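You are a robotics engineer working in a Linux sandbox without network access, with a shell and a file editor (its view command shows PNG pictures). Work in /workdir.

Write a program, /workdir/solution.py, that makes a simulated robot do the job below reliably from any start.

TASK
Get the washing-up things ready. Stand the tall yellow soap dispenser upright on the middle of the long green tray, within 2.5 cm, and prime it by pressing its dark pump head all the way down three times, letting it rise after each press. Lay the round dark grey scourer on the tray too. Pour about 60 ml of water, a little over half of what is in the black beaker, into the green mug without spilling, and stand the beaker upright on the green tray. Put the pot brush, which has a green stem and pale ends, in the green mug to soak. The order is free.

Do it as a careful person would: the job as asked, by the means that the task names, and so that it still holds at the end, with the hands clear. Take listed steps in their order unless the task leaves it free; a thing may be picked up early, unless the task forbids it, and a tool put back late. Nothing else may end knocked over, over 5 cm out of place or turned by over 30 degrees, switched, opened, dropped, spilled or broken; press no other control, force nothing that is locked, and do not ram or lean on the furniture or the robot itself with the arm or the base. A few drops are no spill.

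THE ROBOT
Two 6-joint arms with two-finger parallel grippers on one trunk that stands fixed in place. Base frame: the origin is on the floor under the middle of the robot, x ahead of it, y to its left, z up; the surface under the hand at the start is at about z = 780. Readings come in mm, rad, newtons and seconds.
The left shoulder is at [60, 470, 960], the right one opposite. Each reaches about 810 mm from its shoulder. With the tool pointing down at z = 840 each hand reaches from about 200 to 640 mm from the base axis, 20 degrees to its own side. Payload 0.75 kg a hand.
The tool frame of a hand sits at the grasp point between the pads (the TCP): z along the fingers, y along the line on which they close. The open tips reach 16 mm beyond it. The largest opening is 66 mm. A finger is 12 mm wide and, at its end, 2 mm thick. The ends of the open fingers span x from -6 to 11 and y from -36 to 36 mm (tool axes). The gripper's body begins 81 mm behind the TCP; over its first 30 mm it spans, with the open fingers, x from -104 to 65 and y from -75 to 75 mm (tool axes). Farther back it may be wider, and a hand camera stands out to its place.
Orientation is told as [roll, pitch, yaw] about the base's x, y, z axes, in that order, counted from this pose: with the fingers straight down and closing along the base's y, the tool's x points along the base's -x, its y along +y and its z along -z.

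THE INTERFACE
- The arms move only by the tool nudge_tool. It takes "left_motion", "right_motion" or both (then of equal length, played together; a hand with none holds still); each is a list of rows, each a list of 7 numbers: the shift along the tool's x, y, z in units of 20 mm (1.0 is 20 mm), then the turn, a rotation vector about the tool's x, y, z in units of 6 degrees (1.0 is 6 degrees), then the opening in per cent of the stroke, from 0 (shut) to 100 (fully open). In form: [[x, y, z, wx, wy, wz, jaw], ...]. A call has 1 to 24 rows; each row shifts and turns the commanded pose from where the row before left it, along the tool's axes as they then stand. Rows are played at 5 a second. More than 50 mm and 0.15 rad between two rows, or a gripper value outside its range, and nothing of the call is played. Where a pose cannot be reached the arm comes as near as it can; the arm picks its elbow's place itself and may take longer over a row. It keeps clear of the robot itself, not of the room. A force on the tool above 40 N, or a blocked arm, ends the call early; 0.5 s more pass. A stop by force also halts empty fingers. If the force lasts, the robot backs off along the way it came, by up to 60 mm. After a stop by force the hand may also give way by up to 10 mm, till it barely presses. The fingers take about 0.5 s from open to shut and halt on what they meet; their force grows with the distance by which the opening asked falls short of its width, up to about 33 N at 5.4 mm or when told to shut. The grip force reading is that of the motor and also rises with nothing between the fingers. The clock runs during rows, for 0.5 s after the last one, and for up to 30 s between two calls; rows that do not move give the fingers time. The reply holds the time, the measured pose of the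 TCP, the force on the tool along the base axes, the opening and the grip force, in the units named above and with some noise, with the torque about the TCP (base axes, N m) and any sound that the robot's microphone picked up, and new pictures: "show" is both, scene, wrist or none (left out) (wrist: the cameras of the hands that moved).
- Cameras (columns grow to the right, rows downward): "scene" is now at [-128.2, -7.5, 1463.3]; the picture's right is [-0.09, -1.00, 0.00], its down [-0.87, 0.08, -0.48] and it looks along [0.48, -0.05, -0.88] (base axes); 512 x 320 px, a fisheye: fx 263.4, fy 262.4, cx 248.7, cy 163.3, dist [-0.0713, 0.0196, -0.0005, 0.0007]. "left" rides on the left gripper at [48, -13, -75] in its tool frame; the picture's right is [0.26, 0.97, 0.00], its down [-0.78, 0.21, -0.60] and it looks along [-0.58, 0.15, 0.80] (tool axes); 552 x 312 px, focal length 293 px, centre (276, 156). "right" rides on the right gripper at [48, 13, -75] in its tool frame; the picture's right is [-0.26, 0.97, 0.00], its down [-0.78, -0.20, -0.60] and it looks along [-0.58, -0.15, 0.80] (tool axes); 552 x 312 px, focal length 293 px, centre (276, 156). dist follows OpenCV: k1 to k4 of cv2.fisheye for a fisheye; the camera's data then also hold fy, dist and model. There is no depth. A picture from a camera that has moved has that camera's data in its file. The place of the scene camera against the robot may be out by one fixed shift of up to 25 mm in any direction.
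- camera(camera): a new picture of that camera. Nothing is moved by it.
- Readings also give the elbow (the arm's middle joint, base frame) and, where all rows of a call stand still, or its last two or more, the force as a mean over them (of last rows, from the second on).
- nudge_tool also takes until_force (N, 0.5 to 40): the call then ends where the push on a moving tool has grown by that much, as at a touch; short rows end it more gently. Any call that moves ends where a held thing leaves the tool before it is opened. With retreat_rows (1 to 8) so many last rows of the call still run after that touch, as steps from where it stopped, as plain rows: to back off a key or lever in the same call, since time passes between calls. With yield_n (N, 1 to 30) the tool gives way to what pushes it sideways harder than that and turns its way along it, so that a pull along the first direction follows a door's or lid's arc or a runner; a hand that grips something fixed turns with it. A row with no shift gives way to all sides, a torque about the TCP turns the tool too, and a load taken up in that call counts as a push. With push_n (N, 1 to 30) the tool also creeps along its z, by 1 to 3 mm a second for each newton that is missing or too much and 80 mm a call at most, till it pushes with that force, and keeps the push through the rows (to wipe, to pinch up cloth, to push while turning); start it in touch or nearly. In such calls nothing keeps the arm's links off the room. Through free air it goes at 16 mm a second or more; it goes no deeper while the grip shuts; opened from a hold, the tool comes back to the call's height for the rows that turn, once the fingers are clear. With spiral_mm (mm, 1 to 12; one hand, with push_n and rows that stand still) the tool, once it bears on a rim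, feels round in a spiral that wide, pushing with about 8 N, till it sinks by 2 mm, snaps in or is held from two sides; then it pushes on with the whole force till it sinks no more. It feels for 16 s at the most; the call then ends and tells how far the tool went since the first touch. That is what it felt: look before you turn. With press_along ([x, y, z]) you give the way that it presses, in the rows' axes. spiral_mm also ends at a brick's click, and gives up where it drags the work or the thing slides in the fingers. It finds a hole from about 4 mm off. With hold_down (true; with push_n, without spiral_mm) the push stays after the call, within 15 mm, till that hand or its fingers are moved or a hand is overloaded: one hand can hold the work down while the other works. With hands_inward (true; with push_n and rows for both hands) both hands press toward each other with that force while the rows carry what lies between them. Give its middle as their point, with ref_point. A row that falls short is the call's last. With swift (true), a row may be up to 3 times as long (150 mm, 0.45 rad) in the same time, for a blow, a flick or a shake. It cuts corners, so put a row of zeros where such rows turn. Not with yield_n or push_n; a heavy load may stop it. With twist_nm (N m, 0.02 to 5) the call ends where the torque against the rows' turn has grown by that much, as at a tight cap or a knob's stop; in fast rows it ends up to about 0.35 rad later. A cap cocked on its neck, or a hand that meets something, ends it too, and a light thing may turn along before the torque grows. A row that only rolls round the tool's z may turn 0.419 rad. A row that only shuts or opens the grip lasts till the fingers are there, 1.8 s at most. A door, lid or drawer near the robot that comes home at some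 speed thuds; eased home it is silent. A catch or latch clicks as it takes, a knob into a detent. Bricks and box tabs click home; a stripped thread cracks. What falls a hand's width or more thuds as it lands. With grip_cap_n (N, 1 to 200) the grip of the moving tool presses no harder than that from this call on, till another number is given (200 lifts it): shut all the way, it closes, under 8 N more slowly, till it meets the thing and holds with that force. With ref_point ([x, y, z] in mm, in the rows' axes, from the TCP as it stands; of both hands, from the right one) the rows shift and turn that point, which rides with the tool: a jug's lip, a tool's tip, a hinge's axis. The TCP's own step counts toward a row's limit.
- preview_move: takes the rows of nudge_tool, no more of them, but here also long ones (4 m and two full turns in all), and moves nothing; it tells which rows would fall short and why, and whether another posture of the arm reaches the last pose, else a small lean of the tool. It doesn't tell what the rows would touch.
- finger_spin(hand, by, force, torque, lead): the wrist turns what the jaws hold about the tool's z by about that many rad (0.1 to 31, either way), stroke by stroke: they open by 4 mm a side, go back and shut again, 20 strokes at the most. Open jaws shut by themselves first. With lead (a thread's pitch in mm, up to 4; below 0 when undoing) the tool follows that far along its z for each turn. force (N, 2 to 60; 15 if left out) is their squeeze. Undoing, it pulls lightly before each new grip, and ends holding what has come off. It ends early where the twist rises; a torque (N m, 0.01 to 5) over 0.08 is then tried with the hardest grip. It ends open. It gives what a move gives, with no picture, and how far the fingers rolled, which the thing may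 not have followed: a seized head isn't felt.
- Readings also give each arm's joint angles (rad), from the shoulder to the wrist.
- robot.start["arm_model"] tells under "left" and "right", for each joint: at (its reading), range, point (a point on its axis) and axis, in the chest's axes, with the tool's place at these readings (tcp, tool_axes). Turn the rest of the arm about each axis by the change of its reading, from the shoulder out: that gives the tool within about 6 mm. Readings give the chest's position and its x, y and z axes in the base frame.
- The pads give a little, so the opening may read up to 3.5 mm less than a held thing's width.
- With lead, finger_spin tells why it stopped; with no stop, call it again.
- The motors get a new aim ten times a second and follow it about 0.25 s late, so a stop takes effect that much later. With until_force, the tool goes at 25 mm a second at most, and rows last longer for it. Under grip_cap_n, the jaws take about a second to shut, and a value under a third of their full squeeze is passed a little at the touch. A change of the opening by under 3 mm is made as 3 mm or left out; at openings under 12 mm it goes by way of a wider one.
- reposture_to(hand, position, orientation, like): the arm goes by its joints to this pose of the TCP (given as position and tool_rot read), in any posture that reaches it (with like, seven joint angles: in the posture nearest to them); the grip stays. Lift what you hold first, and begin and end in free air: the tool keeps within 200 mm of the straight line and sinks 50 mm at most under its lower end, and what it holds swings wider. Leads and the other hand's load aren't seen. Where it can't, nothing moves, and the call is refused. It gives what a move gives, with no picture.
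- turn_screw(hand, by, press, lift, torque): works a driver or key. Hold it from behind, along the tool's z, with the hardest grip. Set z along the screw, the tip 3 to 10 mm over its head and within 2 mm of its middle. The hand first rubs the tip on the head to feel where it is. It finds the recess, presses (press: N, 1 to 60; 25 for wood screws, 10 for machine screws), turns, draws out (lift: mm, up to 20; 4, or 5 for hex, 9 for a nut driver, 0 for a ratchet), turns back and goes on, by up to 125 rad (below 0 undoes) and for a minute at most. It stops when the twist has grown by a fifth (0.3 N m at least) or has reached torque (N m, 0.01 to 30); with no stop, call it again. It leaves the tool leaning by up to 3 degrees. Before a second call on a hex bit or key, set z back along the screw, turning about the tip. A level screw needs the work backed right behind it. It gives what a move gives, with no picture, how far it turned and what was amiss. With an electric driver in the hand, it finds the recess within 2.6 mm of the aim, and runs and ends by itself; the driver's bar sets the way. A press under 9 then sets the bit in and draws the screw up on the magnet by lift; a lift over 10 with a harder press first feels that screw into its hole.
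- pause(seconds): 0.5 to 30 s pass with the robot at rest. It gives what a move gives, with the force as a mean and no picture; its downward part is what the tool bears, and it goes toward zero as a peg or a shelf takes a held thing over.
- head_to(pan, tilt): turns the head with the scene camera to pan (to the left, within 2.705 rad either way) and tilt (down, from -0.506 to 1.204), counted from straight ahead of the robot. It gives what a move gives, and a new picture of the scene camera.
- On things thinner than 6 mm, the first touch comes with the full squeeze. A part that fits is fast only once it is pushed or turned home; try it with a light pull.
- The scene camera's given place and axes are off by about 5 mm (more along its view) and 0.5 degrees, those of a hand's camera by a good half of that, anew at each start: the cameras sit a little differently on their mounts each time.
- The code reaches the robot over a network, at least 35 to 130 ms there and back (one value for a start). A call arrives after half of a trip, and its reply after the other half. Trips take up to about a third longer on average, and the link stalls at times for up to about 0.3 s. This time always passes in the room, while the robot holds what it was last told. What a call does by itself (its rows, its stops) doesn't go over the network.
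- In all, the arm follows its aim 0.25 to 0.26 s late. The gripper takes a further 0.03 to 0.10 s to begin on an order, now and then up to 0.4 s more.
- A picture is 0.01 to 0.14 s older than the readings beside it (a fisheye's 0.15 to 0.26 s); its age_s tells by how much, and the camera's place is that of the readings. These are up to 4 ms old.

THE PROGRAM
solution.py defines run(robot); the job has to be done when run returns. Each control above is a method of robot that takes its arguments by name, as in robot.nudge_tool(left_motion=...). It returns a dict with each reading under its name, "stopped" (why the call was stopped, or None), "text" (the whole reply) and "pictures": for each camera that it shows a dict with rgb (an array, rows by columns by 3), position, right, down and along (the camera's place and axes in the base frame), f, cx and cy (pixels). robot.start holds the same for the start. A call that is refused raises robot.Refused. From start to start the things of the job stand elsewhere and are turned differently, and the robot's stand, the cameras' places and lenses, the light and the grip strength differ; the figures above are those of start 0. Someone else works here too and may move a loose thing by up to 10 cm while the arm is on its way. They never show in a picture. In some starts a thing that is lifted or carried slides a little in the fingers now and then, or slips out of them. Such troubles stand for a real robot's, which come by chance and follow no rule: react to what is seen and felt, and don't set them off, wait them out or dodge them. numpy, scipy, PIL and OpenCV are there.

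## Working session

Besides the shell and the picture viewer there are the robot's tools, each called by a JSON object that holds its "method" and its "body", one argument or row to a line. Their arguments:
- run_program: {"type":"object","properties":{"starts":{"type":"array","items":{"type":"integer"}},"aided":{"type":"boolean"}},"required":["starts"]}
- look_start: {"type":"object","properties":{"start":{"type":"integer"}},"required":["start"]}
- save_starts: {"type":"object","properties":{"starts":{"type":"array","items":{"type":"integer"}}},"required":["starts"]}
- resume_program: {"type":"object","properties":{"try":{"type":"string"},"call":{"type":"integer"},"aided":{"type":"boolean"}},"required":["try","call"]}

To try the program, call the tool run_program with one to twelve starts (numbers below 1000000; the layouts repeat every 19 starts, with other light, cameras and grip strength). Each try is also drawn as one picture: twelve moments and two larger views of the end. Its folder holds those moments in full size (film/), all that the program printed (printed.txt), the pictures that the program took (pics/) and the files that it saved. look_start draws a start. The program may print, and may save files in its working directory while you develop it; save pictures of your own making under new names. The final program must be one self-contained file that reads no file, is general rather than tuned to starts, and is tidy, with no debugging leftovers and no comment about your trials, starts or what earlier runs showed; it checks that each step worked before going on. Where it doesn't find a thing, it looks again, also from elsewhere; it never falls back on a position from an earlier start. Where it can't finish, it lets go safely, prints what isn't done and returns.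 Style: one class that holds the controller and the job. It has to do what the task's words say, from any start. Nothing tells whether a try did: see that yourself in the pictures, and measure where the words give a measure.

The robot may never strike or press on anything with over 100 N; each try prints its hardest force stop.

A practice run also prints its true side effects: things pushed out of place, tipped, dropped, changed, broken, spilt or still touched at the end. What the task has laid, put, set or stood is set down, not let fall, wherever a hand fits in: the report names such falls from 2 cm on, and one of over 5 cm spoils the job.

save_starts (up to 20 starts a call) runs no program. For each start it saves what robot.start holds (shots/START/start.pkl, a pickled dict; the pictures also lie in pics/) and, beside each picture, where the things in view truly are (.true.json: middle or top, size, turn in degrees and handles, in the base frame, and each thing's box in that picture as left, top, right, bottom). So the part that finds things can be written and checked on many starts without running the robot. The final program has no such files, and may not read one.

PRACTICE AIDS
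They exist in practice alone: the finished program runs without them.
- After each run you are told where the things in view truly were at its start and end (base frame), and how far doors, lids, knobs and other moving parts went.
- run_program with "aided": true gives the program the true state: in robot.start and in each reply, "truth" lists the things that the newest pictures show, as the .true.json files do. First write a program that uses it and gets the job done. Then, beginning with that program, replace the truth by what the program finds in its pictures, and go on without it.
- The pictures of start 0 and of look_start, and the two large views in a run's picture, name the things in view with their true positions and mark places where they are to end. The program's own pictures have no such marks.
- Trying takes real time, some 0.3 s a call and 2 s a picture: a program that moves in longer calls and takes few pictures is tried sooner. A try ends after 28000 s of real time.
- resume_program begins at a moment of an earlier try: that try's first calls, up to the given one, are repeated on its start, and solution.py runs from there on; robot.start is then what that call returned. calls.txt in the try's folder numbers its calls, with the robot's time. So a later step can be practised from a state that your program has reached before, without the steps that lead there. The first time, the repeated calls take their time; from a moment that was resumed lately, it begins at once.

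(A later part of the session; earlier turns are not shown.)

```bash
cd /workdir; cat src/p4_see.py
```

```text
    # Seeing

    def table_top(self):
        return TABLE + self.state[SLOT["table"]][0]

    def stance(self, name, state=None):
        """The pose of a thing's foot."""
        state, thing = self.state if state is None else state, self.things[name]
        if thing.hand:
            return self.tool(thing.hand) @ thing.grip
        x, y, yaw = state[SLOT[name]]
        return shift(x, y, TABLE + state[SLOT["table"]][0] + thing.lift) @ turn(Z, yaw)

    def forget(self, key, spread):
        """Untie a part of the state from the rest, with a new doubt."""
        slot = SLOT[key]
        self.doubt[slot, :] = self.doubt[:, slot] = 0
        self.doubt[slot, slot] = np.diag(np.square(spread))

    def camera_pose(self, view, state):
        pose = view.given @ from_vector(state[..., SLOT[view.camera]] + state[..., SLOT["picture"]])
        if view.camera == "scene":
            return pose
        return self.misreading(view.camera, view.joints, state[..., SLOT[view.camera + " joints"]]) @ pose

    def camera_slopes(self, view, state):
        """How the camera shifts and turns, in its own axes, with each part of the state."""
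        moved = self.camera_pose(view, state + 1e-4 * np.eye(len(state)))
        return to_vector(np.linalg.inv(self.camera_pose(view, state)) @ moved).T / 1e-4

    def take(self, camera):
        """A new picture, with the likelihood of each colour at each pixel."""
        picture = self.robot.camera(camera=camera)["pictures"][camera]
        given = shift(picture["position"])
        left, _, right = np.linalg.svd(np.column_stack([picture["right"], picture["down"], picture["along"]]))
        given[:3, :3] = left @ right
        view = SimpleNamespace(camera=camera, given=given, rgb=picture["rgb"].astype(np.float32),
                               focal=np.array([picture["f"], picture.get("fy", picture["f"])]),
                               centre=np.array([picture["cx"], picture["cy"]]) - 0.5, fisheye=picture.get("dist"),
                               joints=None if camera == "scene" else self.joints(camera))
        red, green, blue = np.moveaxis(np.log(cv2.GaussianBlur(view.rgb, (0, 0), 0.6) + 8), -1, 0)
        view.shades = np.dstack([red - green, 2.25 * green - blue - 1.25 * red, (red + green + blue) / 3])
        self.cover(view, self.state)
        eye = self.camera_pose(view, self.state)
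        steep = unit(place_of(eye) - self.cells)[:, Z] > 0.42
        bare, depth = project(view, eye, self.cells[steep & (self.relief < 1)])
        bare = bare[(depth > 0) & (pick(view.owner, bare) < 0) & (pick(view.depth, bare) > 0)]
        if len(bare) > 40 or camera not in self.wood:
            self.wood[camera] = np.median(pick(view.shades, bare), 0) if len(bare) else self.wood["scene"]
        odds = {colour: sum(weight / np.prod(spread) * np.exp(-0.5 * np.sum(
            ((view.shades - self.wood[camera] - middle) / spread) ** 2, -1)) for weight, middle, spread in mixture)
            for colour, mixture in COLOURS.items()}
        view.colours = {colour: np.float32(odds[colour] / sum(
            (odds[rival] for rival in {colour, "wood", "green", "other"}), 1e-30)) for colour in odds}
        return view

    def sight_fingers(self, hand):
        """Find where a hand's camera sits on its mount, from where it shows the open fingertips."""
        view, tool, mirror = self.take(hand), self.read_pose(hand), np.array([1, SIDE[hand], 1])
        starts, ends = FINGER_EDGES[:, :-1, None], FINGER_EDGES[:, 1:, None]
        points = starts + np.linspace(0.15, 0.85, 6)[:, None] * (ends - starts)
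        outward = unit(np.cross(ends - starts, starts - EYE))
        seat = np.zeros(3)
        for step, counts, gap in ((1, (6, 6, 13), 1.2), (0.25, (6, 6, 8), 0.5)):
            seats = seat + step * np.array(list(itertools.product(*[range(-count, count + 1) for count in counts])))
            inner, outer = (pick(view.shades[..., 2], project(view, view.given @ shift(seats), transform(
                tool, mirror * (points + side * outward).reshape(-1, 3)))[0]) for side in (-gap, gap))
            contrast = np.clip(outer - inner, -0.2, 0.4).mean(1)
            seat = np.average(seats, 0, np.maximum(contrast - contrast.max() + 0.04, 0))
        if contrast.max() > 0.25:
            self.state[SLOT[hand]][:3] = seat
            self.forget(hand, [0.7, 0.7, 1] + DOUBT[hand][3:])

    def cover(self, view, state):
        """Paint which thing or arm is expected in front at each pixel, and how far away."""
        camera, patches = self.camera_pose(view, state), []
        for name, thing in self.things.items():
            for piece in PARTS[name] if thing.found and not thing.doubtful else []:
                pixels, depth = project(view, camera, transform(self.stance(name, state), piece.points))
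                if np.mean(depth > 10) >= 0.6:
                    patches.append((1e4 if name == "tray" else depth[depth > 10].mean(), list(PARTS).index(name),
                                    cv2.convexHull(np.float32(pixels[depth > 10]))))
        circle = np.column_stack([np.cos(np.arange(12) * np.pi / 6), np.sin(np.arange(12) * np.pi / 6)])
        for hand in set(HANDS) - {view.camera}:
            centres, radii = self.balls(hand, self.joints(hand))
            for pixel, depth, radius in zip(*project(view, camera, centres), radii):
                if depth > 2 * radius:
                    patches.append((depth, len(PARTS), pixel + circle * (radius + 14) * view.focal / depth))
        if view.camera in HANDS:
            shut = 1 - self.readings[view.camera + "_width"] / OPENING
            for outline in (1 - shut) * FINGER_OUTLINES[0] + shut * FINGER_OUTLINES[1]:
                patches.append((0, len(PARTS), outline * [SIDE[view.camera], 1] * view.focal + view.centre))
        view.depth = np.full(view.rgb.shape[:2], 2e4, np.float32)
        view.owner = np.full(view.rgb.shape[:2], -1, np.float32)
        for depth, number, outline in sorted(patches, key=lambda patch: -patch[0]):
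            outline = np.int32(np.clip(outline.reshape(-1, 2), -5000, 5000).round())
            for image, value in ((view.depth, depth), (view.owner, number)):
                cv2.fillConvexPoly(image, outline, float(value))
                cv2.polylines(image, [outline], True, float(value), 3 if depth else 12)
        view.depth[:2] = view.depth[-2:] = view.depth[:, :2] = view.depth[:, -2:] = 0

    def in_sight(self, view, name, pixels, depth):
        """Whether points of a thing can show; the mug does not show against the tray, which has its colour."""
        front, owner, names = pick(view.depth, pixels), pick(view.owner, pixels), list(PARTS)
        visible = (depth > 20) & (front > 0) & ((owner == names.index(name)) | (front > depth))
        return visible & (owner != names.index("tray")) if name == "mug" else visible

    def outline(self, view, camera, name, stance, use, count):
        """About count points on a thing's outline: a list of (colour, points, normals, middle)."""
        hulls = [(piece, hull_of(camera, transform(stance, piece.points))) for piece in PARTS[name]]
        hulls = [(piece, corners) for piece, corners in hulls if corners is not None]
        chosen = [(piece, corners) for piece, corners in hulls if use in piece.use]
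        length = sum(np.linalg.norm(np.diff(unit(corners - place_of(camera)), axis=0), axis=1).sum()
                     for _, corners in chosen)
        found = []
        for piece, corners in chosen:
            points, normals = rim_points(camera, corners, max(min(length, 1.8) / count, 1.5 / view.focal[0]))
            free = np.ones(len(points), bool)
            for other, other_corners in hulls:
                if other is not piece and (use != "turn" or other.use != use):
                    free &= ~within(camera, other_corners, points)
            if free.any():
                found.append((piece.colour, points[free], normals[free], transform(stance, piece.points).mean(0)))
        return found

    def match(self, view, cameras, name, stance, offsets=np.zeros(3), use="find"):
        """How well a thing fits the picture, for several cameras or offsets: (contrast, share in sight)."""
        camera = cameras.reshape(-1, 4, 4)[0]
        total = seen = np.zeros(np.broadcast_shapes(cameras.shape[:-2], offsets.shape[:-1]))
        count = 0
        for colour, points, normals, middle in self.outline(view, camera, name, stance, use, 44):
            if colour is None:
                continue
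            gap = np.maximum(2.5, 1.3 * np.linalg.norm(points - place_of(camera), axis=1) / view.focal[0])[:, None]
            room = np.sum((points - middle) * normals, 1, keepdims=True)
            inward = np.minimum(np.where(np.arange(len(points))[:, None] % 2, gap, 3 * gap), 0.8 * room)
            outward = np.where(np.arange(len(points))[:, None] % 2, 1.2 * gap, 3 * gap)
            inner, depth = project(view, cameras, points - inward * normals + offsets[..., None, :])
            outer, _ = project(view, cameras, points + outward * normals + offsets[..., None, :])
            visible = self.in_sight(view, name, inner, depth) & self.in_sight(view, name, outer, depth)
            contrast = pick(view.colours[colour], inner) - pick(view.colours[colour], outer)
            total, seen, count = total + np.sum(contrast * visible, -1), seen + visible.sum(-1), count + len(points)
        count = np.clip(count, 1, 50)
        return total / np.maximum(seen, 0.35 * count), np.minimum(seen / count, 1)

    def search(self, view, camera, name, stance, reach, step, turns=(0,), use="find"):
        """The best fit of a thing near a stance: (contrast, share in sight, stance)."""
        ticks = np.arange(-(reach // step), reach // step + 1) * step
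        offsets = np.array([(x, y, 0) for x in ticks for y in ticks], float)
        best = (-1, 0, stance)
        for angle in turns:
            turned = stance @ turn(Z, angle)
            contrast, share = self.match(view, camera, name, turned, offsets, use)
            index = np.argmax(contrast - 0.03 * np.linalg.norm(offsets, axis=1) / reach)
            if contrast[index] > best[0]:
                best = (contrast[index], share[index], shift(offsets[index]) @ turned)
        return best

    def hunt(self, view, camera, name, middles, reach, use="find"):
        """The best fit of a thing anywhere near some points."""
        sweep = {"tray": 180, "fallen brush": 360}.get(name, 0)
        coarse, fine = (np.arange(0, sweep, 15) * DEG, np.arange(-9, 10, 3) * DEG) if sweep else ((0,), (0,))
        step = 14 if name == "tray" else 4 if use == "near" else 7
        starts = [shift(x, y, self.table_top()) @ turn(Z, self.state[SLOT[name]][2]) for x, y in middles]
        fits = sorted((self.search(view, camera, name, start, reach, step, coarse, use) for start in starts),
                      key=lambda fit: -fit[0])
        return max((self.search(view, camera, name, fit[2], 12, 3, fine, use) for fit in fits[:3]), key=lambda fit: fit[0])

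    def align(self, view):
        """A state near the estimate in which the known things roughly fit the picture."""
        slopes = self.camera_slopes(view, self.state)
        spread = slopes @ self.doubt @ slopes.T
        if np.sqrt(np.trace(spread[3:, 3:])) < 1.2 * DEG:
            return self.state.copy()
        root, camera = np.linalg.cholesky(spread), self.camera_pose(view, self.state)
        best = np.zeros((1, 6))
        for count, scatter in ((5000, 1.15), (1500, 0.4), (1000, 0.2), (700, 0.1), (500, 0.05)):
            tries = np.vstack([best, self.random.choice(best, count) + scatter * self.random.normal(size=(count, 6))])
            cameras = camera @ from_vector(tries @ root.T)
            score = -0.012 * np.sum(tries ** 2, 1)
            for name in self.known():
                contrast, share = self.match(view, cameras, name, self.stance(name))
                score += contrast * np.sqrt(share)
            best = tries[np.argsort(-score)[:count // 100]]
        return self.state + self.doubt @ slopes.T @ np.linalg.solve(spread, root @ best[0])

    def standing(self):
        return [name for name, thing in self.things.items() if thing.found and not thing.hand]

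    def known(self):
        return [name for name in self.standing() if not self.things[name].doubtful]

    def rename(self, name, shape):
        """Note that a thing now has another shape."""
        self.things[shape] = self.things.pop(name)
        return shape

    def settle(self, name, stance, spread):
        """Note that a thing now stands about there."""
        thing = self.things[name]
        yaw = np.arctan2(stance[Y, X], stance[X, X])
        thing.votes = 0.25 * np.cos(TURNS - yaw) ** 9 * thing.found
        thing.found, thing.doubtful, thing.hand, thing.lift = True, False, None, 0.0
        for base in {"tray": (), "brush": ("tray", "mug")}.get(name, ("tray",)):
            if self.things[base].found and self.rests_on(base, place_of(stance), 0):
                thing.lift = FLOOR
        self.state[SLOT[name]] = *place_of(stance)[:2], yaw
        self.forget(name, [spread, spread, TURN_DOUBT])

    def rests_on(self, base, point, margin):
        if base == "tray":
            return beyond_rim(self.stance(base), point[None])[0] < -margin
        return np.linalg.norm((point - place_of(self.stance(base)))[:2]) < INSIDE[base][0] - margin

    def track(self, view, camera, name):
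        """The stance in which a picture shows a thing, where it is expected or round about; else None."""
        expected = self.stance(name)
        near = np.linalg.norm(place_of(camera - expected) - [0, 0, HEIGHT[name]]) < 210
        use = "near" if near and name == "dispenser" else "find"
        if self.match(view, camera, name, expected, use=use)[1] < 0.25:
            return None
        contrast, _, stance = self.search(view, camera, name, expected, 7.5, 1.5, use=use)
        if contrast < 0.75 and unit(place_of(camera) - place_of(expected))[Z] > 0.35:
            better, share, elsewhere = self.hunt(view, camera, name, [place_of(expected)[:2]], 120, use)
            margin = 0.1 if near and 12 < np.linalg.norm(place_of(elsewhere - expected)) < 40 else 0.2
            if better > max(contrast + margin, 0.9 * SURE[name]) and share > 0.4:
                self.settle(name, elsewhere, 20)
                return elsewhere
        return stance if contrast > 0.6 * SURE[name] - 0.05 else None

    def discover(self, view, camera, name):
        """Search the whole table for a thing, a lost brush in either shape: (its shape, its stance or None)."""
        lost = self.things[name].found
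        if lost and view.camera == "scene":
            return name, None
        middles = list(itertools.product(*[np.arange(low + 85, high, 175) for low, high in WORK_AREA]))
        (contrast, share, stance), shape = max(((self.hunt(view, camera, shape, middles, 91), shape) for shape in (
            BRUSHES if lost and name in BRUSHES else [name])), key=lambda choice: choice[0][0])
        if contrast < SURE[shape] or share < 0.5:
            return name, None
        self.settle(self.rename(name, shape), stance, 40)
        return shape, stance

    def grip_seen(self, hand, views):
        """How pictures show a hand's load to lie in the fingers, if it has slid or swung there; else None."""
        name, tool = self.held_by(hand), self.tool(hand)
        grip, swings = self.things[name].grip, np.arange(-24, 25, 3) * DEG
        slides = np.array(list(itertools.product(range(-9, 10, 3), range(-39, 19, 3))))
        offsets = slides @ [np.cross([0, 1, 0], grip[:3, Z]), grip[:3, Z]]
        fit = -0.3 * np.abs(swings)[:, None] - np.abs(slides) @ [0.008, 0.002]
        for view in views:
            use = "near" if view.camera == hand and name == "dispenser" else "find"
            contrast, share = np.stack([self.match(view, self.camera_pose(view, self.state), name,
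                                                   tool @ turn(Y, swing) @ grip, offsets @ tool[:3, :3].T, use)
                                        for swing in swings], 1)
            fit += contrast * np.sqrt(share)
        swing, offset = np.unravel_index(fit.argmax(), fit.shape)
        if fit.max() < fit[np.abs(swings) < 4 * DEG][:, np.abs(slides).max(1) < 4].max() + 0.1:
            return None
        return shift(offsets[offset]) @ turn(Y, swings[swing]) @ grip

    def vote_on_turn(self, view, guess, name):
        """Weigh how a thing is turned, by its handle, nozzle or long side."""
        thing, camera, slot = self.things[name], self.camera_pose(view, guess), SLOT[name].stop - 1
        foot = shift(place_of(self.stance(name, guess)))
        weight = min(1, 300 / np.linalg.norm(place_of(foot) - place_of(camera)))
        fits = np.array([self.match(view, camera, name, foot @ turn(Z, angle), use="turn") for angle in TURNS])
        thing.votes += weight * (fits[:, 0] - 0.15) * np.sqrt(fits[:, 1])
        best = TURNS[thing.votes.argmax()]
        agreement = np.cos(best - guess[slot])
        if name in ("mug", "dispenser") or (agreement if name == "fallen brush" else abs(agreement)) < 0.95:
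            self.state[slot] = guess[slot] = best
            self.doubt[slot, :] = self.doubt[:, slot] = 0
            self.doubt[slot, slot] = TURN_DOUBT ** 2

    def find_edges(self, view, colour, pixels, normals, reach):
        """How far along the normals the picture's edges lie, and how clear they are (0 to 1)."""
        offsets = np.arange(-reach - 1.5, reach + 1.6, 0.5)
        shades = profile(view.shades, pixels, normals, offsets) * [1.5, 0.9, 0.6]
        strength = np.linalg.norm(shades[:, 6:] - shades[:, :-6], axis=2)
        if colour:
            likeness = profile(view.colours[colour], pixels, normals, offsets)
            strength *= 0.5 + np.clip(likeness[:, :-6] - likeness[:, 6:], -0.3, 1)
        offsets = offsets[3:-3]
        best = np.argmax(strength * np.exp(-0.5 * (offsets / reach) ** 2), 1)
        across = profile(view.rgb, pixels + normals * offsets[best, None], normals, np.arange(-2.5, 2.6, 0.5))
        inner, outer = across[:, :2].mean(1, keepdims=True), across[:, -2:].mean(1, keepdims=True)
        blend = np.clip(np.sum((across - outer) * (inner - outer), 2) / (np.sum((inner - outer) ** 2, 2) + 1), 0, 1)
        return offsets[best] + blend.sum(1) / 2 - 2.57, np.clip(strength[np.arange(len(best)), best] / 0.25, 0, 1)

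    def edge_equations(self, view, guess, name, slopes, reach):
        """What a thing's edges say about the state: (slopes, misses, weights), in pixels."""
        camera, stance = self.camera_pose(view, guess), self.stance(name, guess)
        equations = []
        for colour, points, normals, _ in self.outline(view, camera, name, stance, "fit", 160):
            pixels, depth = project(view, camera, points)
            nudged = [project(view, camera, points + 0.1 * way)[0] - pixels
                      for way in (*np.eye(3), np.cross(normals, unit(points - place_of(camera))), normals)]
            across = unit(nudged[3][:, ::-1] * [1, -1])
            across *= np.sign(np.sum(across * nudged[4], 1, keepdims=True))
            visible = np.all([self.in_sight(view, name, pixels + side * across, depth) for side in (-3, 3)], 0)
            if not visible.any():
                continue
            pull = np.column_stack([np.sum(step * across, 1) / 0.1 for step in nudged[:3]])
            rows = -np.hstack([pull @ camera[:3, :3], np.cross(points - place_of(camera), pull) @ camera[:3, :3]]) @ slopes
            rows[:, SLOT["table"]] = pull[:, 2:]
            rows[:, SLOT[name]][:, :2] = pull[:, :2]
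            if name in ("tray", *BRUSHES):
                rows[:, SLOT[name]][:, 2] = np.cross(points - place_of(stance), pull)[:, Z]
            misses, clarity = self.find_edges(view, colour, pixels, across, reach)
            weights = clarity ** 2 / (0.45 ** 2 + (0.35 * view.focal[0] / depth) ** 2)
            equations.append((rows[visible], misses[visible], weights[visible]))
        if not equations:
            return np.zeros((0, len(guess))), np.zeros(0), np.zeros(0)
        rows, misses, weights = (np.concatenate(column) for column in zip(*equations))
        return rows, misses, weights * min(0.35, 16 / len(rows))

    def fit_outlines(self, view, guess, names):
        """Update the filter from the edges of these things."""
        prior = np.linalg.inv(self.doubt)
        for reach in (4, 3, 2, 2) if view.camera == "scene" else (8, 6, 4, 3, 2):
            slopes = self.camera_slopes(view, guess)
            rows, misses, weights = (np.concatenate(column) for column in zip(
                *[self.edge_equations(view, guess, name, slopes, reach) for name in names]))
            step = np.zeros(len(guess))
            for _ in range(4):
                trusted = rows.T * weights / (1 + ((misses - rows @ step) / (0.4 * reach)) ** 2)
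                knowledge = prior + trusted @ rows
                step = np.linalg.solve(knowledge, trusted @ misses + prior @ (self.state - guess))
            guess = guess + step
        self.state, self.doubt = guess, np.linalg.inv(knowledge)

    def carve(self, view):
        """Lower the relief of the clutter wherever the picture shows wood or a known thing beyond it."""
        pixels, depth = project(view, self.camera_pose(view, self.state), self.cells + RELIEF_LEVELS[:, None, None] * [0, 0, 1])
        owner, front = pick(view.owner, pixels), pick(view.depth, pixels)
        wood = pick(cv2.blur(view.colours["wood"], (3, 3)), pixels) > 0.5
        open_view = (depth > 30) & (front > depth)
        self.clear |= open_view & np.where(owner < 0, wood, owner < len(PARTS))
        self.blocked |= open_view & (owner < 0) & ~wood
        solid = np.cumprod(self.blocked & ~self.clear, 0)
        self.relief = solid.sum(0) * RELIEF_LEVELS[1]
        self.room = None

    def look(self, camera):
        """Take a picture and learn from it; the view's "seen" names the things that it showed."""
        self.state[SLOT["picture"]] = 0
        self.forget("picture", np.multiply(DOUBT["picture"], 0.3 if camera == "scene" else 1))
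        drift = np.zeros(len(self.state))
        if camera in HANDS:
            arm = self.arms[camera]
            drift[SLOT[camera + " joints"]] = 0.15 * DEG * min(1, np.linalg.norm(self.joints(camera) - arm.seen_from))
            arm.seen_from = self.joints(camera)
        for name in self.things:
            drift[SLOT[name]] = 0.3, 0.3, 0.1 * DEG
        self.doubt += np.diag(drift ** 2)
        view = self.take(camera)
        guess, view.seen = self.align(view), []
        known = self.known()
        for name in known + [name for name, thing in self.things.items() if name not in known and not thing.hand]:
            self.cover(view, guess)
            eye = self.camera_pose(view, guess)
            name, stance = (name, self.track(view, eye, name)) if name in known else self.discover(view, eye, name)
            if stance is not None:
                view.seen.append(name)
                guess[SLOT[name]] = *place_of(stance)[:2], self.state[SLOT[name]][2]
                if any("turn" in piece.use for piece in PARTS[name]):
                    self.vote_on_turn(view, guess, name)
        if view.seen:
            self.cover(view, guess)
            self.fit_outlines(view, guess, view.seen)
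            self.cover(view, self.state)
            self.carve(view)
        return view

    def water_in(self, view, vessel):
        """The ml of water that a picture shows in a vessel, or None if the water's edge is not clear."""
        camera = np.linalg.inv(self.stance(vessel)) @ self.camera_pose(view, self.state)
        eye, rim = place_of(camera), HEIGHT[vessel]
        angles = np.arctan2(-eye[Y], -eye[X]) + np.linspace(-1, 1, 31)
        ring = np.column_stack([np.cos(angles), np.sin(angles), 0 * angles])
        shade = view.shades @ np.float32(WATER_SHADE[vessel])
        levels, steps = np.arange(FLOOR, rim - 10, 0.25), []
        for level in levels:
            points = ring * inner_radius(vessel, level) + [0, 0, level]
            pixels, depth = project(view, camera, points)
            through = points + (eye - points) * (rim - level) / (eye[Z] - level)
            visible = self.in_sight(view, vessel, pixels, depth) & (np.hypot(*through.T[:2]) < INSIDE[vessel][1] - 3)
            across = profile(shade, pixels, unit(project(view, camera, points + ring)[0] - pixels), np.array([-1, 1]))
            steps.append(np.clip(across[:, 0] - across[:, 1], -0.2, 0.8)[visible].sum() / max(visible.sum(), 15))
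        steps = np.array(steps)
        peak = (steps > 0.7 * steps.max()) & (np.abs(levels - levels[steps.argmax()]) < 6)
        if steps.max() < 0.1:
            return None
        return volume(vessel, np.average(levels[peak], weights=steps[peak] - 0.7 * steps.max()))
```

```bash
cd /workdir; cat src/p5_move.py src/p6_plan.py
```

```text
    # Moving

    def joints(self, hand):
        """The joint angles as they read."""
        return np.delete(self.readings[hand + "_joint angles"], 2)

    def joint_errors(self, hand):
        return self.state[SLOT[hand + " joints"]]

    def pose_at(self, hand, joints):
        """Where the tool truly is when the joints read so."""
        return forward(hand, joints + self.joint_errors(hand))

    def misreading(self, hand, joints, errors):
        """What takes a pose on the hand from where it reads to where it is."""
        return forward(hand, joints + errors) @ np.linalg.inv(forward(hand, joints))

    def read_pose(self, hand):
        roll, pitch, yaw = self.readings[hand + "_tool_rot"]
        return shift(self.readings[hand + "_position"]) @ turn(Z, yaw) @ turn(Y, pitch) @ turn(X, roll) @ turn(Y, np.pi)

    def tool(self, hand):
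        return self.misreading(hand, self.joints(hand), self.joint_errors(hand)) @ self.read_pose(hand)

    def solve(self, hand, poses):
        """The joint readings that truly bring the tool to these poses; NaN where none do."""
        joints = inverse(hand, poses) - self.joint_errors(hand)
        joints[~np.all((joints > JOINT_LOW + 0.04) & (joints < JOINT_HIGH - 0.04), -1)] = np.nan
        return joints

    def follow(self, hand, poses):
        """The joint path from where the arm is through poses."""
        path = self.solve(hand, poses)
        if not np.all(np.abs(np.diff([self.joints(hand), *path], axis=0)) < 1.6):
            raise Setback(f"the {hand} hand cannot reach its goal")
        return path

    def commands_for(self, hand, start, path):
        """The commands under which the soft joints follow a path."""
        arm, commands = self.arms[hand], []
        reaches = np.linalg.norm((place_of(forward(hand, path)) - SHOULDER[hand])[:, :2], axis=1)
        for before, joints, reach in zip([start, *path], path, reaches):
            arm.sliding = np.clip(arm.sliding + (joints - before) / (0.2 * DEG), -1, 1)
            command = (joints + arm.trim[0] - reach * SAG_BY_REACH
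                       + arm.sliding * (arm.trim[1] + FRICTION + reach * FRICTION_BY_REACH))
            commands.append(np.clip(command, JOINT_LOW + 0.01, JOINT_HIGH - 0.01))
        return np.array(commands)

    def by_turns(self, hand, path):
        """The path with shoulder and elbow taking turns wherever they work against each other at a stretch.

        The force reading includes the joints' friction, and that of both at once would stop the arm.
        """
        both, rows = np.array([0, 1, 1, 0, 0, 0]), [self.joints(hand)]
        for joints in path:
            shoulder, elbow = (joints - rows[-1])[1:3] / DEG
            hard = self.arms[hand].stopped or (self.held_by(hand) == "dispenser" and shoulder < -0.1)
            if joints[2] < (80 if hard else 43) * DEG and min(shoulder, elbow) < -0.1 and max(shoulder, elbow) > -0.3:
                lifted = np.where(both, np.minimum(rows[-1], joints), joints)
                rows.extend(np.repeat([rows[-1] - 0.5 * DEG * both, lifted - 0.5 * DEG * both, lifted], 2, 0))
            rows.append(joints)
        return np.array(rows[1:])

    def rows_for(self, hand, commands, swift=False):
        """Joint commands as rows for the robot, split where they are too long."""
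        arm = self.arms[hand]
        poses = [forward(hand, arm.command)]
        for start, end in zip([arm.command, *commands], commands):
            step = to_vector(np.linalg.inv(poses[-1]) @ forward(hand, end))
            length = max(np.linalg.norm(step[:3]) / 46, np.linalg.norm(step[3:]) / 0.14)
            poses.extend(forward(hand, np.linspace(start, end, int(length / (3 if swift else 1)) + 2)[1:]))
        steps = to_vector(np.linalg.inv(poses[:-1]) @ np.array(poses[1:])) / np.repeat([20, 6 * DEG], 3)
        return np.column_stack([steps, np.full(len(steps), arm.jaw)]).tolist()

    def in_reach(self, hand, commands):
        """Whether the robot expects to play all of some swift commands."""
        return "fall short" not in self.robot.preview_move(**{hand + "_motion": self.rows_for(hand, commands, True)})["text"]

    def send(self, hand, commands, **options):
        """Play joint commands, one a row; tell whether all were played."""
        arm, rows = self.arms[hand], self.rows_for(hand, commands, **options)
        for first in range(0, len(rows), 24):
            self.readings = self.robot.nudge_tool(**{hand + "_motion": rows[first:first + 24]}, **options)
            arm.stopped = bool(self.readings["stopped"])
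            if arm.stopped or any("out of reach" in key for key in self.readings):
                arm.command, arm.sliding = self.joints(hand), np.zeros(6)
                return False
        arm.command = commands[-1]
        return True

    def glide(self, hand, path, pace, free=True):
        """Follow a joint path at pace (mm a row), easing in and out; in free air, learn from the miss."""
        path = refine(np.vstack([self.joints(hand), path]), 0.02)
        poses = forward(hand, path)
        steps = to_vector(np.linalg.inv(poses[:-1]) @ poses[1:])
        effort = np.max([np.linalg.norm(steps[:, :3], axis=1) / pace,
                         np.linalg.norm(steps[:, 3:], axis=1) / (0.04 + 0.002 * pace),
                         np.abs(np.diff(path, axis=0)).max(1) / 0.13], 0)
        rows = np.r_[0, np.cumsum(effort + 1e-6)]
        marks = np.linspace(0, rows[-1], int(rows[-1] / (9 if self.held_by(hand) else 19)) + 2)
        for start, end in zip(marks, marks[1:]):
            count = int(end - start) + (3 if end - start > 2 else 2)
            speeds = np.minimum(np.minimum(np.arange(count), np.arange(count)[::-1]) + 0.7, 3)
            progress = start + (end - start) * np.cumsum(speeds) / speeds.sum()
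            piece = np.column_stack([np.interp(progress, rows, angles) for angles in path.T])
            played = self.send(hand, self.commands_for(hand, self.joints(hand), self.by_turns(hand, piece)))
            self.check_hold(hand)
            if not played:
                return False
        if free:
            arm, miss = self.arms[hand], path[-1] - self.joints(hand)
            miss = np.clip(miss, -1.5 * DEG, 1.5 * DEG)
            arm.trim = np.clip(arm.trim + [0.6 * miss, 0.25 * miss * arm.sliding], *TRIM_RANGE)
        return True

    def miss(self, hand, pose):
        return np.linalg.norm(place_of(self.tool(hand) - pose))

    def move_to(self, hand, pose, pace, free=False):
        """Move straight to a pose; a stop on the way gets one more go."""
        if not any(self.glide(hand, self.follow(hand, between(self.tool(hand), pose)), pace, free) for _ in range(2)):
            raise Setback(f"the {hand} hand is held up")

    def home_in(self, hand, pose, within):
        """In free air, go on correcting till the tool is that near to a pose, or at length twice that."""
        for allowed in np.linspace(within, 2 * within, 5):
            if self.miss(hand, pose) < allowed:
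                return
            self.move_to(hand, pose, 10, free=True)
        if self.miss(hand, pose) > max(2 * within, 7):
            raise Setback(f"the {hand} hand does not get to its goal")

    def sink(self, hand, step, reach):
        """Lower the aim step by step; after each, yield how far the tool has sunk, lags, and just went."""
        start, aim, sunk = self.tool(hand), self.joints(hand), 0.0
        for depth in np.arange(step, reach, step):
            path = inverse(hand, shift(0, 0, [-depth]) @ start) - self.joint_errors(hand)
            if not np.all(np.abs(path - aim) < 0.5) or not self.send(hand, self.commands_for(hand, aim, path)):
                return
            aim, before, sunk = path[-1], sunk, place_of(start - self.tool(hand))[Z]
            yield sunk, depth - sunk, sunk - before

    def set_jaw(self, hand, width):
        """Open or shut the fingers to a width, and tell the width that they come to."""
        arm = self.arms[hand]
        arm.jaw = float(np.clip(100 * width / OPENING, 0, 100))
        self.send(hand, np.tile(arm.command, (3, 1)))
        return self.readings[hand + "_width"]

    def rest_joints(self, hand):
        return self.solve(hand, aimed([290, 470 * SIDE[hand], TABLE + 400], 0, np.pi / 2))

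    def wake(self, hand):
        """Bring an arm to its resting pose, from where its commands are counted."""
        joints = self.rest_joints(hand)
        pose = forward(hand, joints)
        self.readings = self.robot.reposture_to(hand=hand, position=place_of(pose).tolist(), orientation=[0.0] * 3,
                                                like=np.insert(joints, 2, 0).tolist())
        self.arms[hand].command = joints

    # Planning

    def layout(self):
        """The stance of each thing that stands somewhere known."""
        return {name: self.stance(name) for name in self.standing()}

    def held_by(self, hand):
        return next((name for name, thing in self.things.items() if thing.hand == hand), None)

    def clutter_gap(self, points):
        """How far points are from whatever else the pictures have shown on the table."""
        if self.room is None:
            relief = self.relief.reshape(len(RELIEF_GRID[X]), -1, 1)
            self.room = ndimage.distance_transform_edt(np.arange(1, 40) * RELIEF_STEP >= relief) * RELIEF_STEP
        cells = (points - [RELIEF_GRID[X][0], RELIEF_GRID[Y][0], TABLE]) / RELIEF_STEP
        inside = np.clip(cells, 0, np.subtract(self.room.shape, 1))
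        nearest = tuple(np.moveaxis(inside.round().astype(int), -1, 0))
        return self.room[nearest] + RELIEF_STEP * np.linalg.norm(cells - inside, axis=-1)

    def crowding(self, centres, reaches, layout):
        """The cost of balls (..., count, 3) that come near the things of a layout."""
        cost = np.zeros(centres.shape[:-2])
        for name, stance in layout.items():
            x, y, z = np.moveaxis(transform(np.linalg.inv(stance), centres), -1, 0)
            gaps = [np.hypot(np.maximum(np.hypot(x - middle, y) - radius, 0), z - np.clip(z, bottom, top))
                    for middle, radius, bottom, top in COLUMNS[name]]
            if name == "tray":
                gaps = [np.hypot(beyond_rim(stance, centres), np.maximum(z - HEIGHT[name], 0)) + 5]
            cost += nearness((np.min(gaps, 0) - reaches).min(-1)) * (0.4 if name == "tray" else 1)
        return cost

    def risk(self, hand, joints, layout, slack=0.0, load=False):
        """The cost of postures by how near the arm, and with load what it holds, comes to anything."""
        centres, radii = self.balls(hand, joints, load)
        reaches = radii * np.where(np.arange(len(radii)) < len(HAND_BALLS) + 9, 1.4, 1) + 4 + slack
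        floor = centres[..., Z] - self.table_top() - 1.25 * radii - slack
        clutter = (self.clutter_gap(centres) - reaches).min(-1)
        others, other_radii = (part[::3] for part in self.balls(OTHER[hand], self.joints(OTHER[hand])))
        apart = np.linalg.norm(centres[..., ::3, None, :] - others, axis=-1) - other_radii - radii[::3, None] - 90
        body = np.linalg.norm(np.maximum(centres[..., [X, Z]] - PLATFORM, 0), axis=-1) - radii - 4
        return (self.crowding(centres, reaches, layout) + excess(-floor.min(-1), 0, 3) + excess(-clutter, -5, 12)
                + nearness(apart.min((-2, -1))) + nearness(body.min(-1)))

    def rate(self, hand, poses, layout):
        """Rate options that are each a run of tool poses (hold, option, step); failures bring in some chance."""
        joints = self.solve(hand, poses)
        possible = ~np.isnan(joints).any((2, 3))
        runs, cost = joints[possible], np.full(possible.shape, np.inf)
        if len(runs):
            jumps = excess(np.abs(np.diff(runs, axis=1)).max(-1), 0.6, 0.3).sum(1)
            cost[possible] = (self.risk(hand, runs, layout) + strain(runs)).max(1) + jumps
        cost += 0.5 * self.failures[self.task] * self.random.random(cost.shape)
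        return SimpleNamespace(cost=cost, joints=np.nan_to_num(joints), poses=poses)

    def stops_at(self, hand, name, holds, point, layout, azimuths=None):
        """Ways to have a thing stand at a point in the hand: lifted, standing, and with the hand drawn back."""
        azimuths = bearing(hand, point) + AZIMUTHS if azimuths is None else azimuths
        poses = shift(point) @ turn(Z, azimuths) @ holds[:, None]
        in_mug = name in BRUSHES and np.linalg.norm(point - place_of(layout["mug"])) < 25
        runs = np.stack([shift(0, 0, HEIGHT["mug"] + 35 if in_mug else HOVER_HEIGHT) @ poses, poses,
                         poses @ shift(0, 0, -STAND_OFF)], 2)
        stops = self.rate(hand, runs, {other: layout[other] for other in layout
                                       if other != name and not (in_mug and other == "mug")})
        stops.cost += 0.3 * (1 - np.cos(azimuths - bearing(hand, point)))
        return stops

    def stops_to_pour(self, hand, holds, layout):
        """Ways to wait beside the mug, low if there is room, and to tip the beaker forward or to one side."""
        mug, others = place_of(layout["mug"]), {name: layout[name] for name in layout if name != "beaker"}
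        azimuths, sides, heights = (grid.ravel() for grid in np.meshgrid(
            bearing(hand, mug) + AZIMUTHS, POUR_SIDES, [CARRY_HEIGHT, HEIGHT["mug"]]))
        headings = (azimuths + sides)[:, None]
        beakers = np.concatenate([beside(mug, headings, np.column_stack([heights, 0 * heights + HEIGHT["mug"]])),
                                  pouring(mug, headings, np.array([38, 57, 76]) * DEG, POUR_GAP)], 1)
        stops = self.rate(hand, beakers @ turn(Z, -sides)[:, None] @ holds[:, None, None], others)
        stops.cost += (self.crowding(transform(beakers[:, 0], np.array([[0, 0, 20], [0, 0, 70]])), 36, others)
                       + (sides / (60 * DEG)) ** 2 + 1.5 * (heights > CARRY_HEIGHT)
                       + excess(-stops.joints[:, :, 2:, 2].min(2), -55 * DEG, 10 * DEG))
        stops.headings, stops.sides = azimuths + sides, sides
        return stops

    def choose(self, chain, joints=None):
        """The best first of some stops that follow each other with one hold: (cost, hold, option)."""
        def change(before, after):
            return 0.4 * (before[..., 3] - after[..., 3]) ** 2

        cost = chain[-1].cost
        for stops, later in zip(chain[-2::-1], chain[::-1]):
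            cost = stops.cost + (change(stops.joints[:, :, None, 0], later.joints[:, None, :, 0]) + cost[:, None]).min(2)
        if joints is not None:
            cost = cost + change(joints, chain[0].joints[:, :, 0])
        return cost.min(), *np.unravel_index(cost.argmin(), cost.shape)

    def plan_move(self, name, goal, layout, pour, hands=HANDS):
        """The best hand and grasp to bring a thing to a goal, by way of the mug if it is to be poured."""
        plans = []
        for hand in hands:
            holds, stance = holds_on(name), layout[name]
            yaw = np.arctan2(stance[Y, X], stance[X, X])
            azimuths = {"brush": np.array([yaw, yaw + np.pi]), "fallen brush": np.array([yaw])}.get(name)
            chain = [self.stops_at(hand, name, LYING @ holds if name == "fallen brush" else holds, place_of(stance),
                                   layout, azimuths),
                     self.stops_at(hand, name, holds, goal, layout)]
            if name == "dispenser":
                chain[0].cost += excess(np.linalg.norm((place_of(stance) - SHOULDER[hand])[:2]), LIFTING_REACH, 35)
            if pour and np.isfinite(self.choose(chain)[0]):
                chain.insert(1, self.stops_to_pour(hand, holds, layout))
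            cost, hold, option = self.choose(chain)
            plans.append(SimpleNamespace(cost=cost, name=name, hand=hand, pour=pour, origin=place_of(stance),
                                         grasp=chain[0].poses[hold, option, 1], ready=chain[0].joints[hold, option, 2]))
        return min(plans, key=lambda plan: plan.cost)

    def plan_press(self, layout, hands=HANDS):
        """The best hand and pose to set shut fingertips on the pump head."""
        stance, plans = layout["dispenser"], []
        head = transform(stance, np.array([[3, 0, HEIGHT["dispenser"]]]))[0]
        dips = np.arange(15, 61, 9)[:, None] * DEG
        for hand in hands:
            azimuths = bearing(hand, head) + AZIMUTHS
            poses = aimed(head, azimuths, dips) @ shift(-TIP)
            stops = self.rate(hand, shift(0, 0, [35, -30]) @ poses[:, :, None],
                              {name: layout[name] for name in layout if name != "dispenser"})
            over_nozzle = np.maximum(-np.cos(azimuths - np.arctan2(stance[Y, X], stance[X, X])), 0)
            stops.cost += excess(-dips, -40 * DEG, 20 * DEG) * (1 + over_nozzle)
            cost, dip, option = self.choose([stops])
            plans.append(SimpleNamespace(cost=cost, hand=hand, ready=stops.joints[dip, option, 0], origin=place_of(stance),
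                                         touch=poses[dip, option]))
        return min(plans, key=lambda plan: plan.cost)

    def has_room(self, name, layout, spots, radius):
        """Whether the table is bare within a radius of each spot."""
        others = {other: layout[other] for other in layout if other not in (name, "tray")}
        return ((self.crowding(spots[:, None] + [0, 0, 10], radius - 10, others) < 0.4)
                & (self.clutter_gap(spots) > radius) & (beyond_rim(layout["tray"], spots) > radius))

    def free_spots(self, name, layout):
        """Points on the table where a thing can stand with room around it."""
        spots = np.array([(x, y, self.table_top()) for x in range(300, 561, 50) for y in range(-300, 301, 50)])
        roomy = self.has_room(name, layout, spots, 60)
        if not roomy.any():
            raise Setback(f"there is no room for the {name}")
        return spots[roomy]

    def viewpoint(self, hand, point, distance):
        """The best posture from which the hand's camera sees a point between the fingertips: (cost, joints)."""
        eye = EYE * [1, SIDE[hand], 1]
        ray = unit([0, 0, TIP[Z]] - eye)
        stretch, drop, swing = (grid.ravel() for grid in np.meshgrid(
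            [1, 1.2, 1.45, 1.75], np.arange(-8, 33, 8) * DEG, np.arange(-45, 46, 15) * DEG))
        poses = (aimed(point, bearing(hand, point) + swing, VIEW_DIP - drop + np.arctan2(-ray[X], ray[Z]))
                 @ shift(-eye - distance * stretch[:, None] * ray))
        layout = self.layout()
        stops = self.rate(hand, poses[None, :, None], layout)
        sight = point + np.linspace(0.1, 1, 14)[:, None] * (transform(poses, eye[None]) - point)
        hiding = {name: stance for name, stance in layout.items()
                  if name != "tray" and np.linalg.norm((place_of(stance) - point)[:2]) > 30}
        centres, radii = self.balls(OTHER[hand], self.joints(OTHER[hand]), load=True)
        past_arm = (np.linalg.norm(sight[:, :, None] - centres, axis=-1) - radii).min((1, 2))
        stops.cost += (np.minimum(self.crowding(sight, 15, hiding), 5) + np.minimum(excess(-past_arm, -45, 15), 9)
                       + 2 * (stretch - 1) + (drop / (13 * DEG)) ** 2 + (swing / (50 * DEG)) ** 2)
        cost, _, option = self.choose([stops], self.joints(hand))
        return cost, stops.joints[0, option, 0]

    def route(self, hand, goal):
        """The safest short joint path to a goal, by a net of waypoints; what is held stays low and upright."""
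        ends, name = np.array([self.joints(hand), goal]), self.held_by(hand)
        first, last = self.pose_at(hand, ends)
        shares = np.r_[np.zeros(11), np.ones(11), self.random.uniform(0.1, 0.9, 40 if name else 24)]
        offsets = np.column_stack([self.random.normal(0, 55, (len(shares), 2)), self.random.uniform(0, 240, len(shares))])
        offsets[:4] = offsets[11:15] = np.outer([35, 75, 125, 190], [0, 0, 1])
        poses = shift(place_of(first) + shares[:, None] * place_of(last - first) + offsets)
        if name:
            poses[np.r_[4:7, 15:18, 38:62], Z, 3] = self.table_top() + CARRY_HEIGHT + self.hold_of(hand)[Z, 3]
        swing = to_vector(last @ np.linalg.inv(first))[3:]
        poses[:, :3, :3] = Rotation.from_rotvec(shares[:, None] * swing).as_matrix() @ first[:3, :3]
        nodes = np.vstack([ends, self.rest_joints(hand), self.solve(hand, poses)])
        nodes = nodes[~np.isnan(nodes).any(1)]
        starts, stops = np.triu_indices(len(nodes), 1)
        places = place_of(forward(hand, nodes))
        lengths = np.maximum(np.linalg.norm(places[stops] - places[starts], axis=1),
                             150 * np.abs(nodes[stops] - nodes[starts]).max(1))
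        counts = (lengths / 28).astype(int) + 1
        edge = np.repeat(np.arange(len(counts)), counts)
        along = (np.arange(len(edge)) - np.repeat(np.cumsum(counts) - counts, counts) + 0.5) / counts[edge]
        samples = nodes[starts[edge]] + along[:, None] * (nodes[stops] - nodes[starts])[edge]
        cost = 0.3 + self.risk(hand, samples, self.layout(), slack=10, load=True) + 0.3 * strain(samples)
        if name:
            stances = self.pose_at(hand, samples) @ self.things[name].grip
            cost += 0.8 * np.clip((stances[:, Z, 3] - self.table_top() - HOVER_HEIGHT) / 30, 0, 1)
            if name != "brush":
                cost += excess(np.arccos(np.minimum(stances[:, Z, Z], 1)), 3 * DEG, 4 * DEG)
        net = np.zeros((len(nodes), len(nodes)))
        net[starts, stops] = 0.1 + np.bincount(edge, cost) * lengths / counts / 100
        before = csgraph.dijkstra(net, directed=False, indices=1, return_predecessors=True)[1]
        order = [0]
        while order[-1] != 1:
            order.append(before[order[-1]])
        return nodes[order[1:]]

    def goal_of(self, name, layout, side):
        """Where a thing's foot belongs; side (+1, -1) tells at which end of the tray the beaker stands."""
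        if name in BRUSHES:
            return place_of(layout["mug"]) + [0, 0, FLOOR]
        along = layout["tray"][:3, X] * np.sign(layout["tray"][Y, X])
        return place_of(layout["tray"]) + [0, 0, FLOOR] + along * side * TRAY_END * {"beaker": 1, "scourer": -1}.get(name, 0)

    def plan_order(self, todo, layout, side, known):
        """The cost of moving all these things in the best order, and the plan for the first of them."""
        if todo and todo not in known:
            ways = []
            for name in sorted(todo):
                if name not in BRUSHES or not self.must_pour() or "beaker" not in todo:
                    goal = self.goal_of(name, layout, side)
                    plan = self.plan_move(name, goal, layout, name == "beaker" and self.must_pour())
                    later = self.plan_order(todo - {name}, {**layout, name: shift(goal)}, side, known)[0]
                    cost = min(plan.cost, RELAY_COST[name == "scourer"] + 2)
                    ways.append((cost * (1 + 0.01 * len(todo)) + later, plan))
            known[todo] = min(ways, key=lambda way: way[0])
        return known.get(todo, (0, None))

    def plan_relay(self, name, goal, layout, pour):
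        """The best spot on the table from which a thing can go on to a goal in a second move: (cost, plan, spot)."""
        spots, ways = self.free_spots(name, layout), []
        for spot in spots[np.argsort(np.linalg.norm(spots[:, :2] - [430, 0], axis=1))[:14]]:
            for early in {pour, False}:
                first = self.plan_move(name, spot, layout, early)
                second = self.plan_move(name, goal, {**layout, name: shift(spot)}, pour and not early)
                ways.append((first.cost + second.cost + RELAY_COST[name == "scourer"] + second.pour, first, spot))
        return min(ways, key=lambda way: way[0])
```

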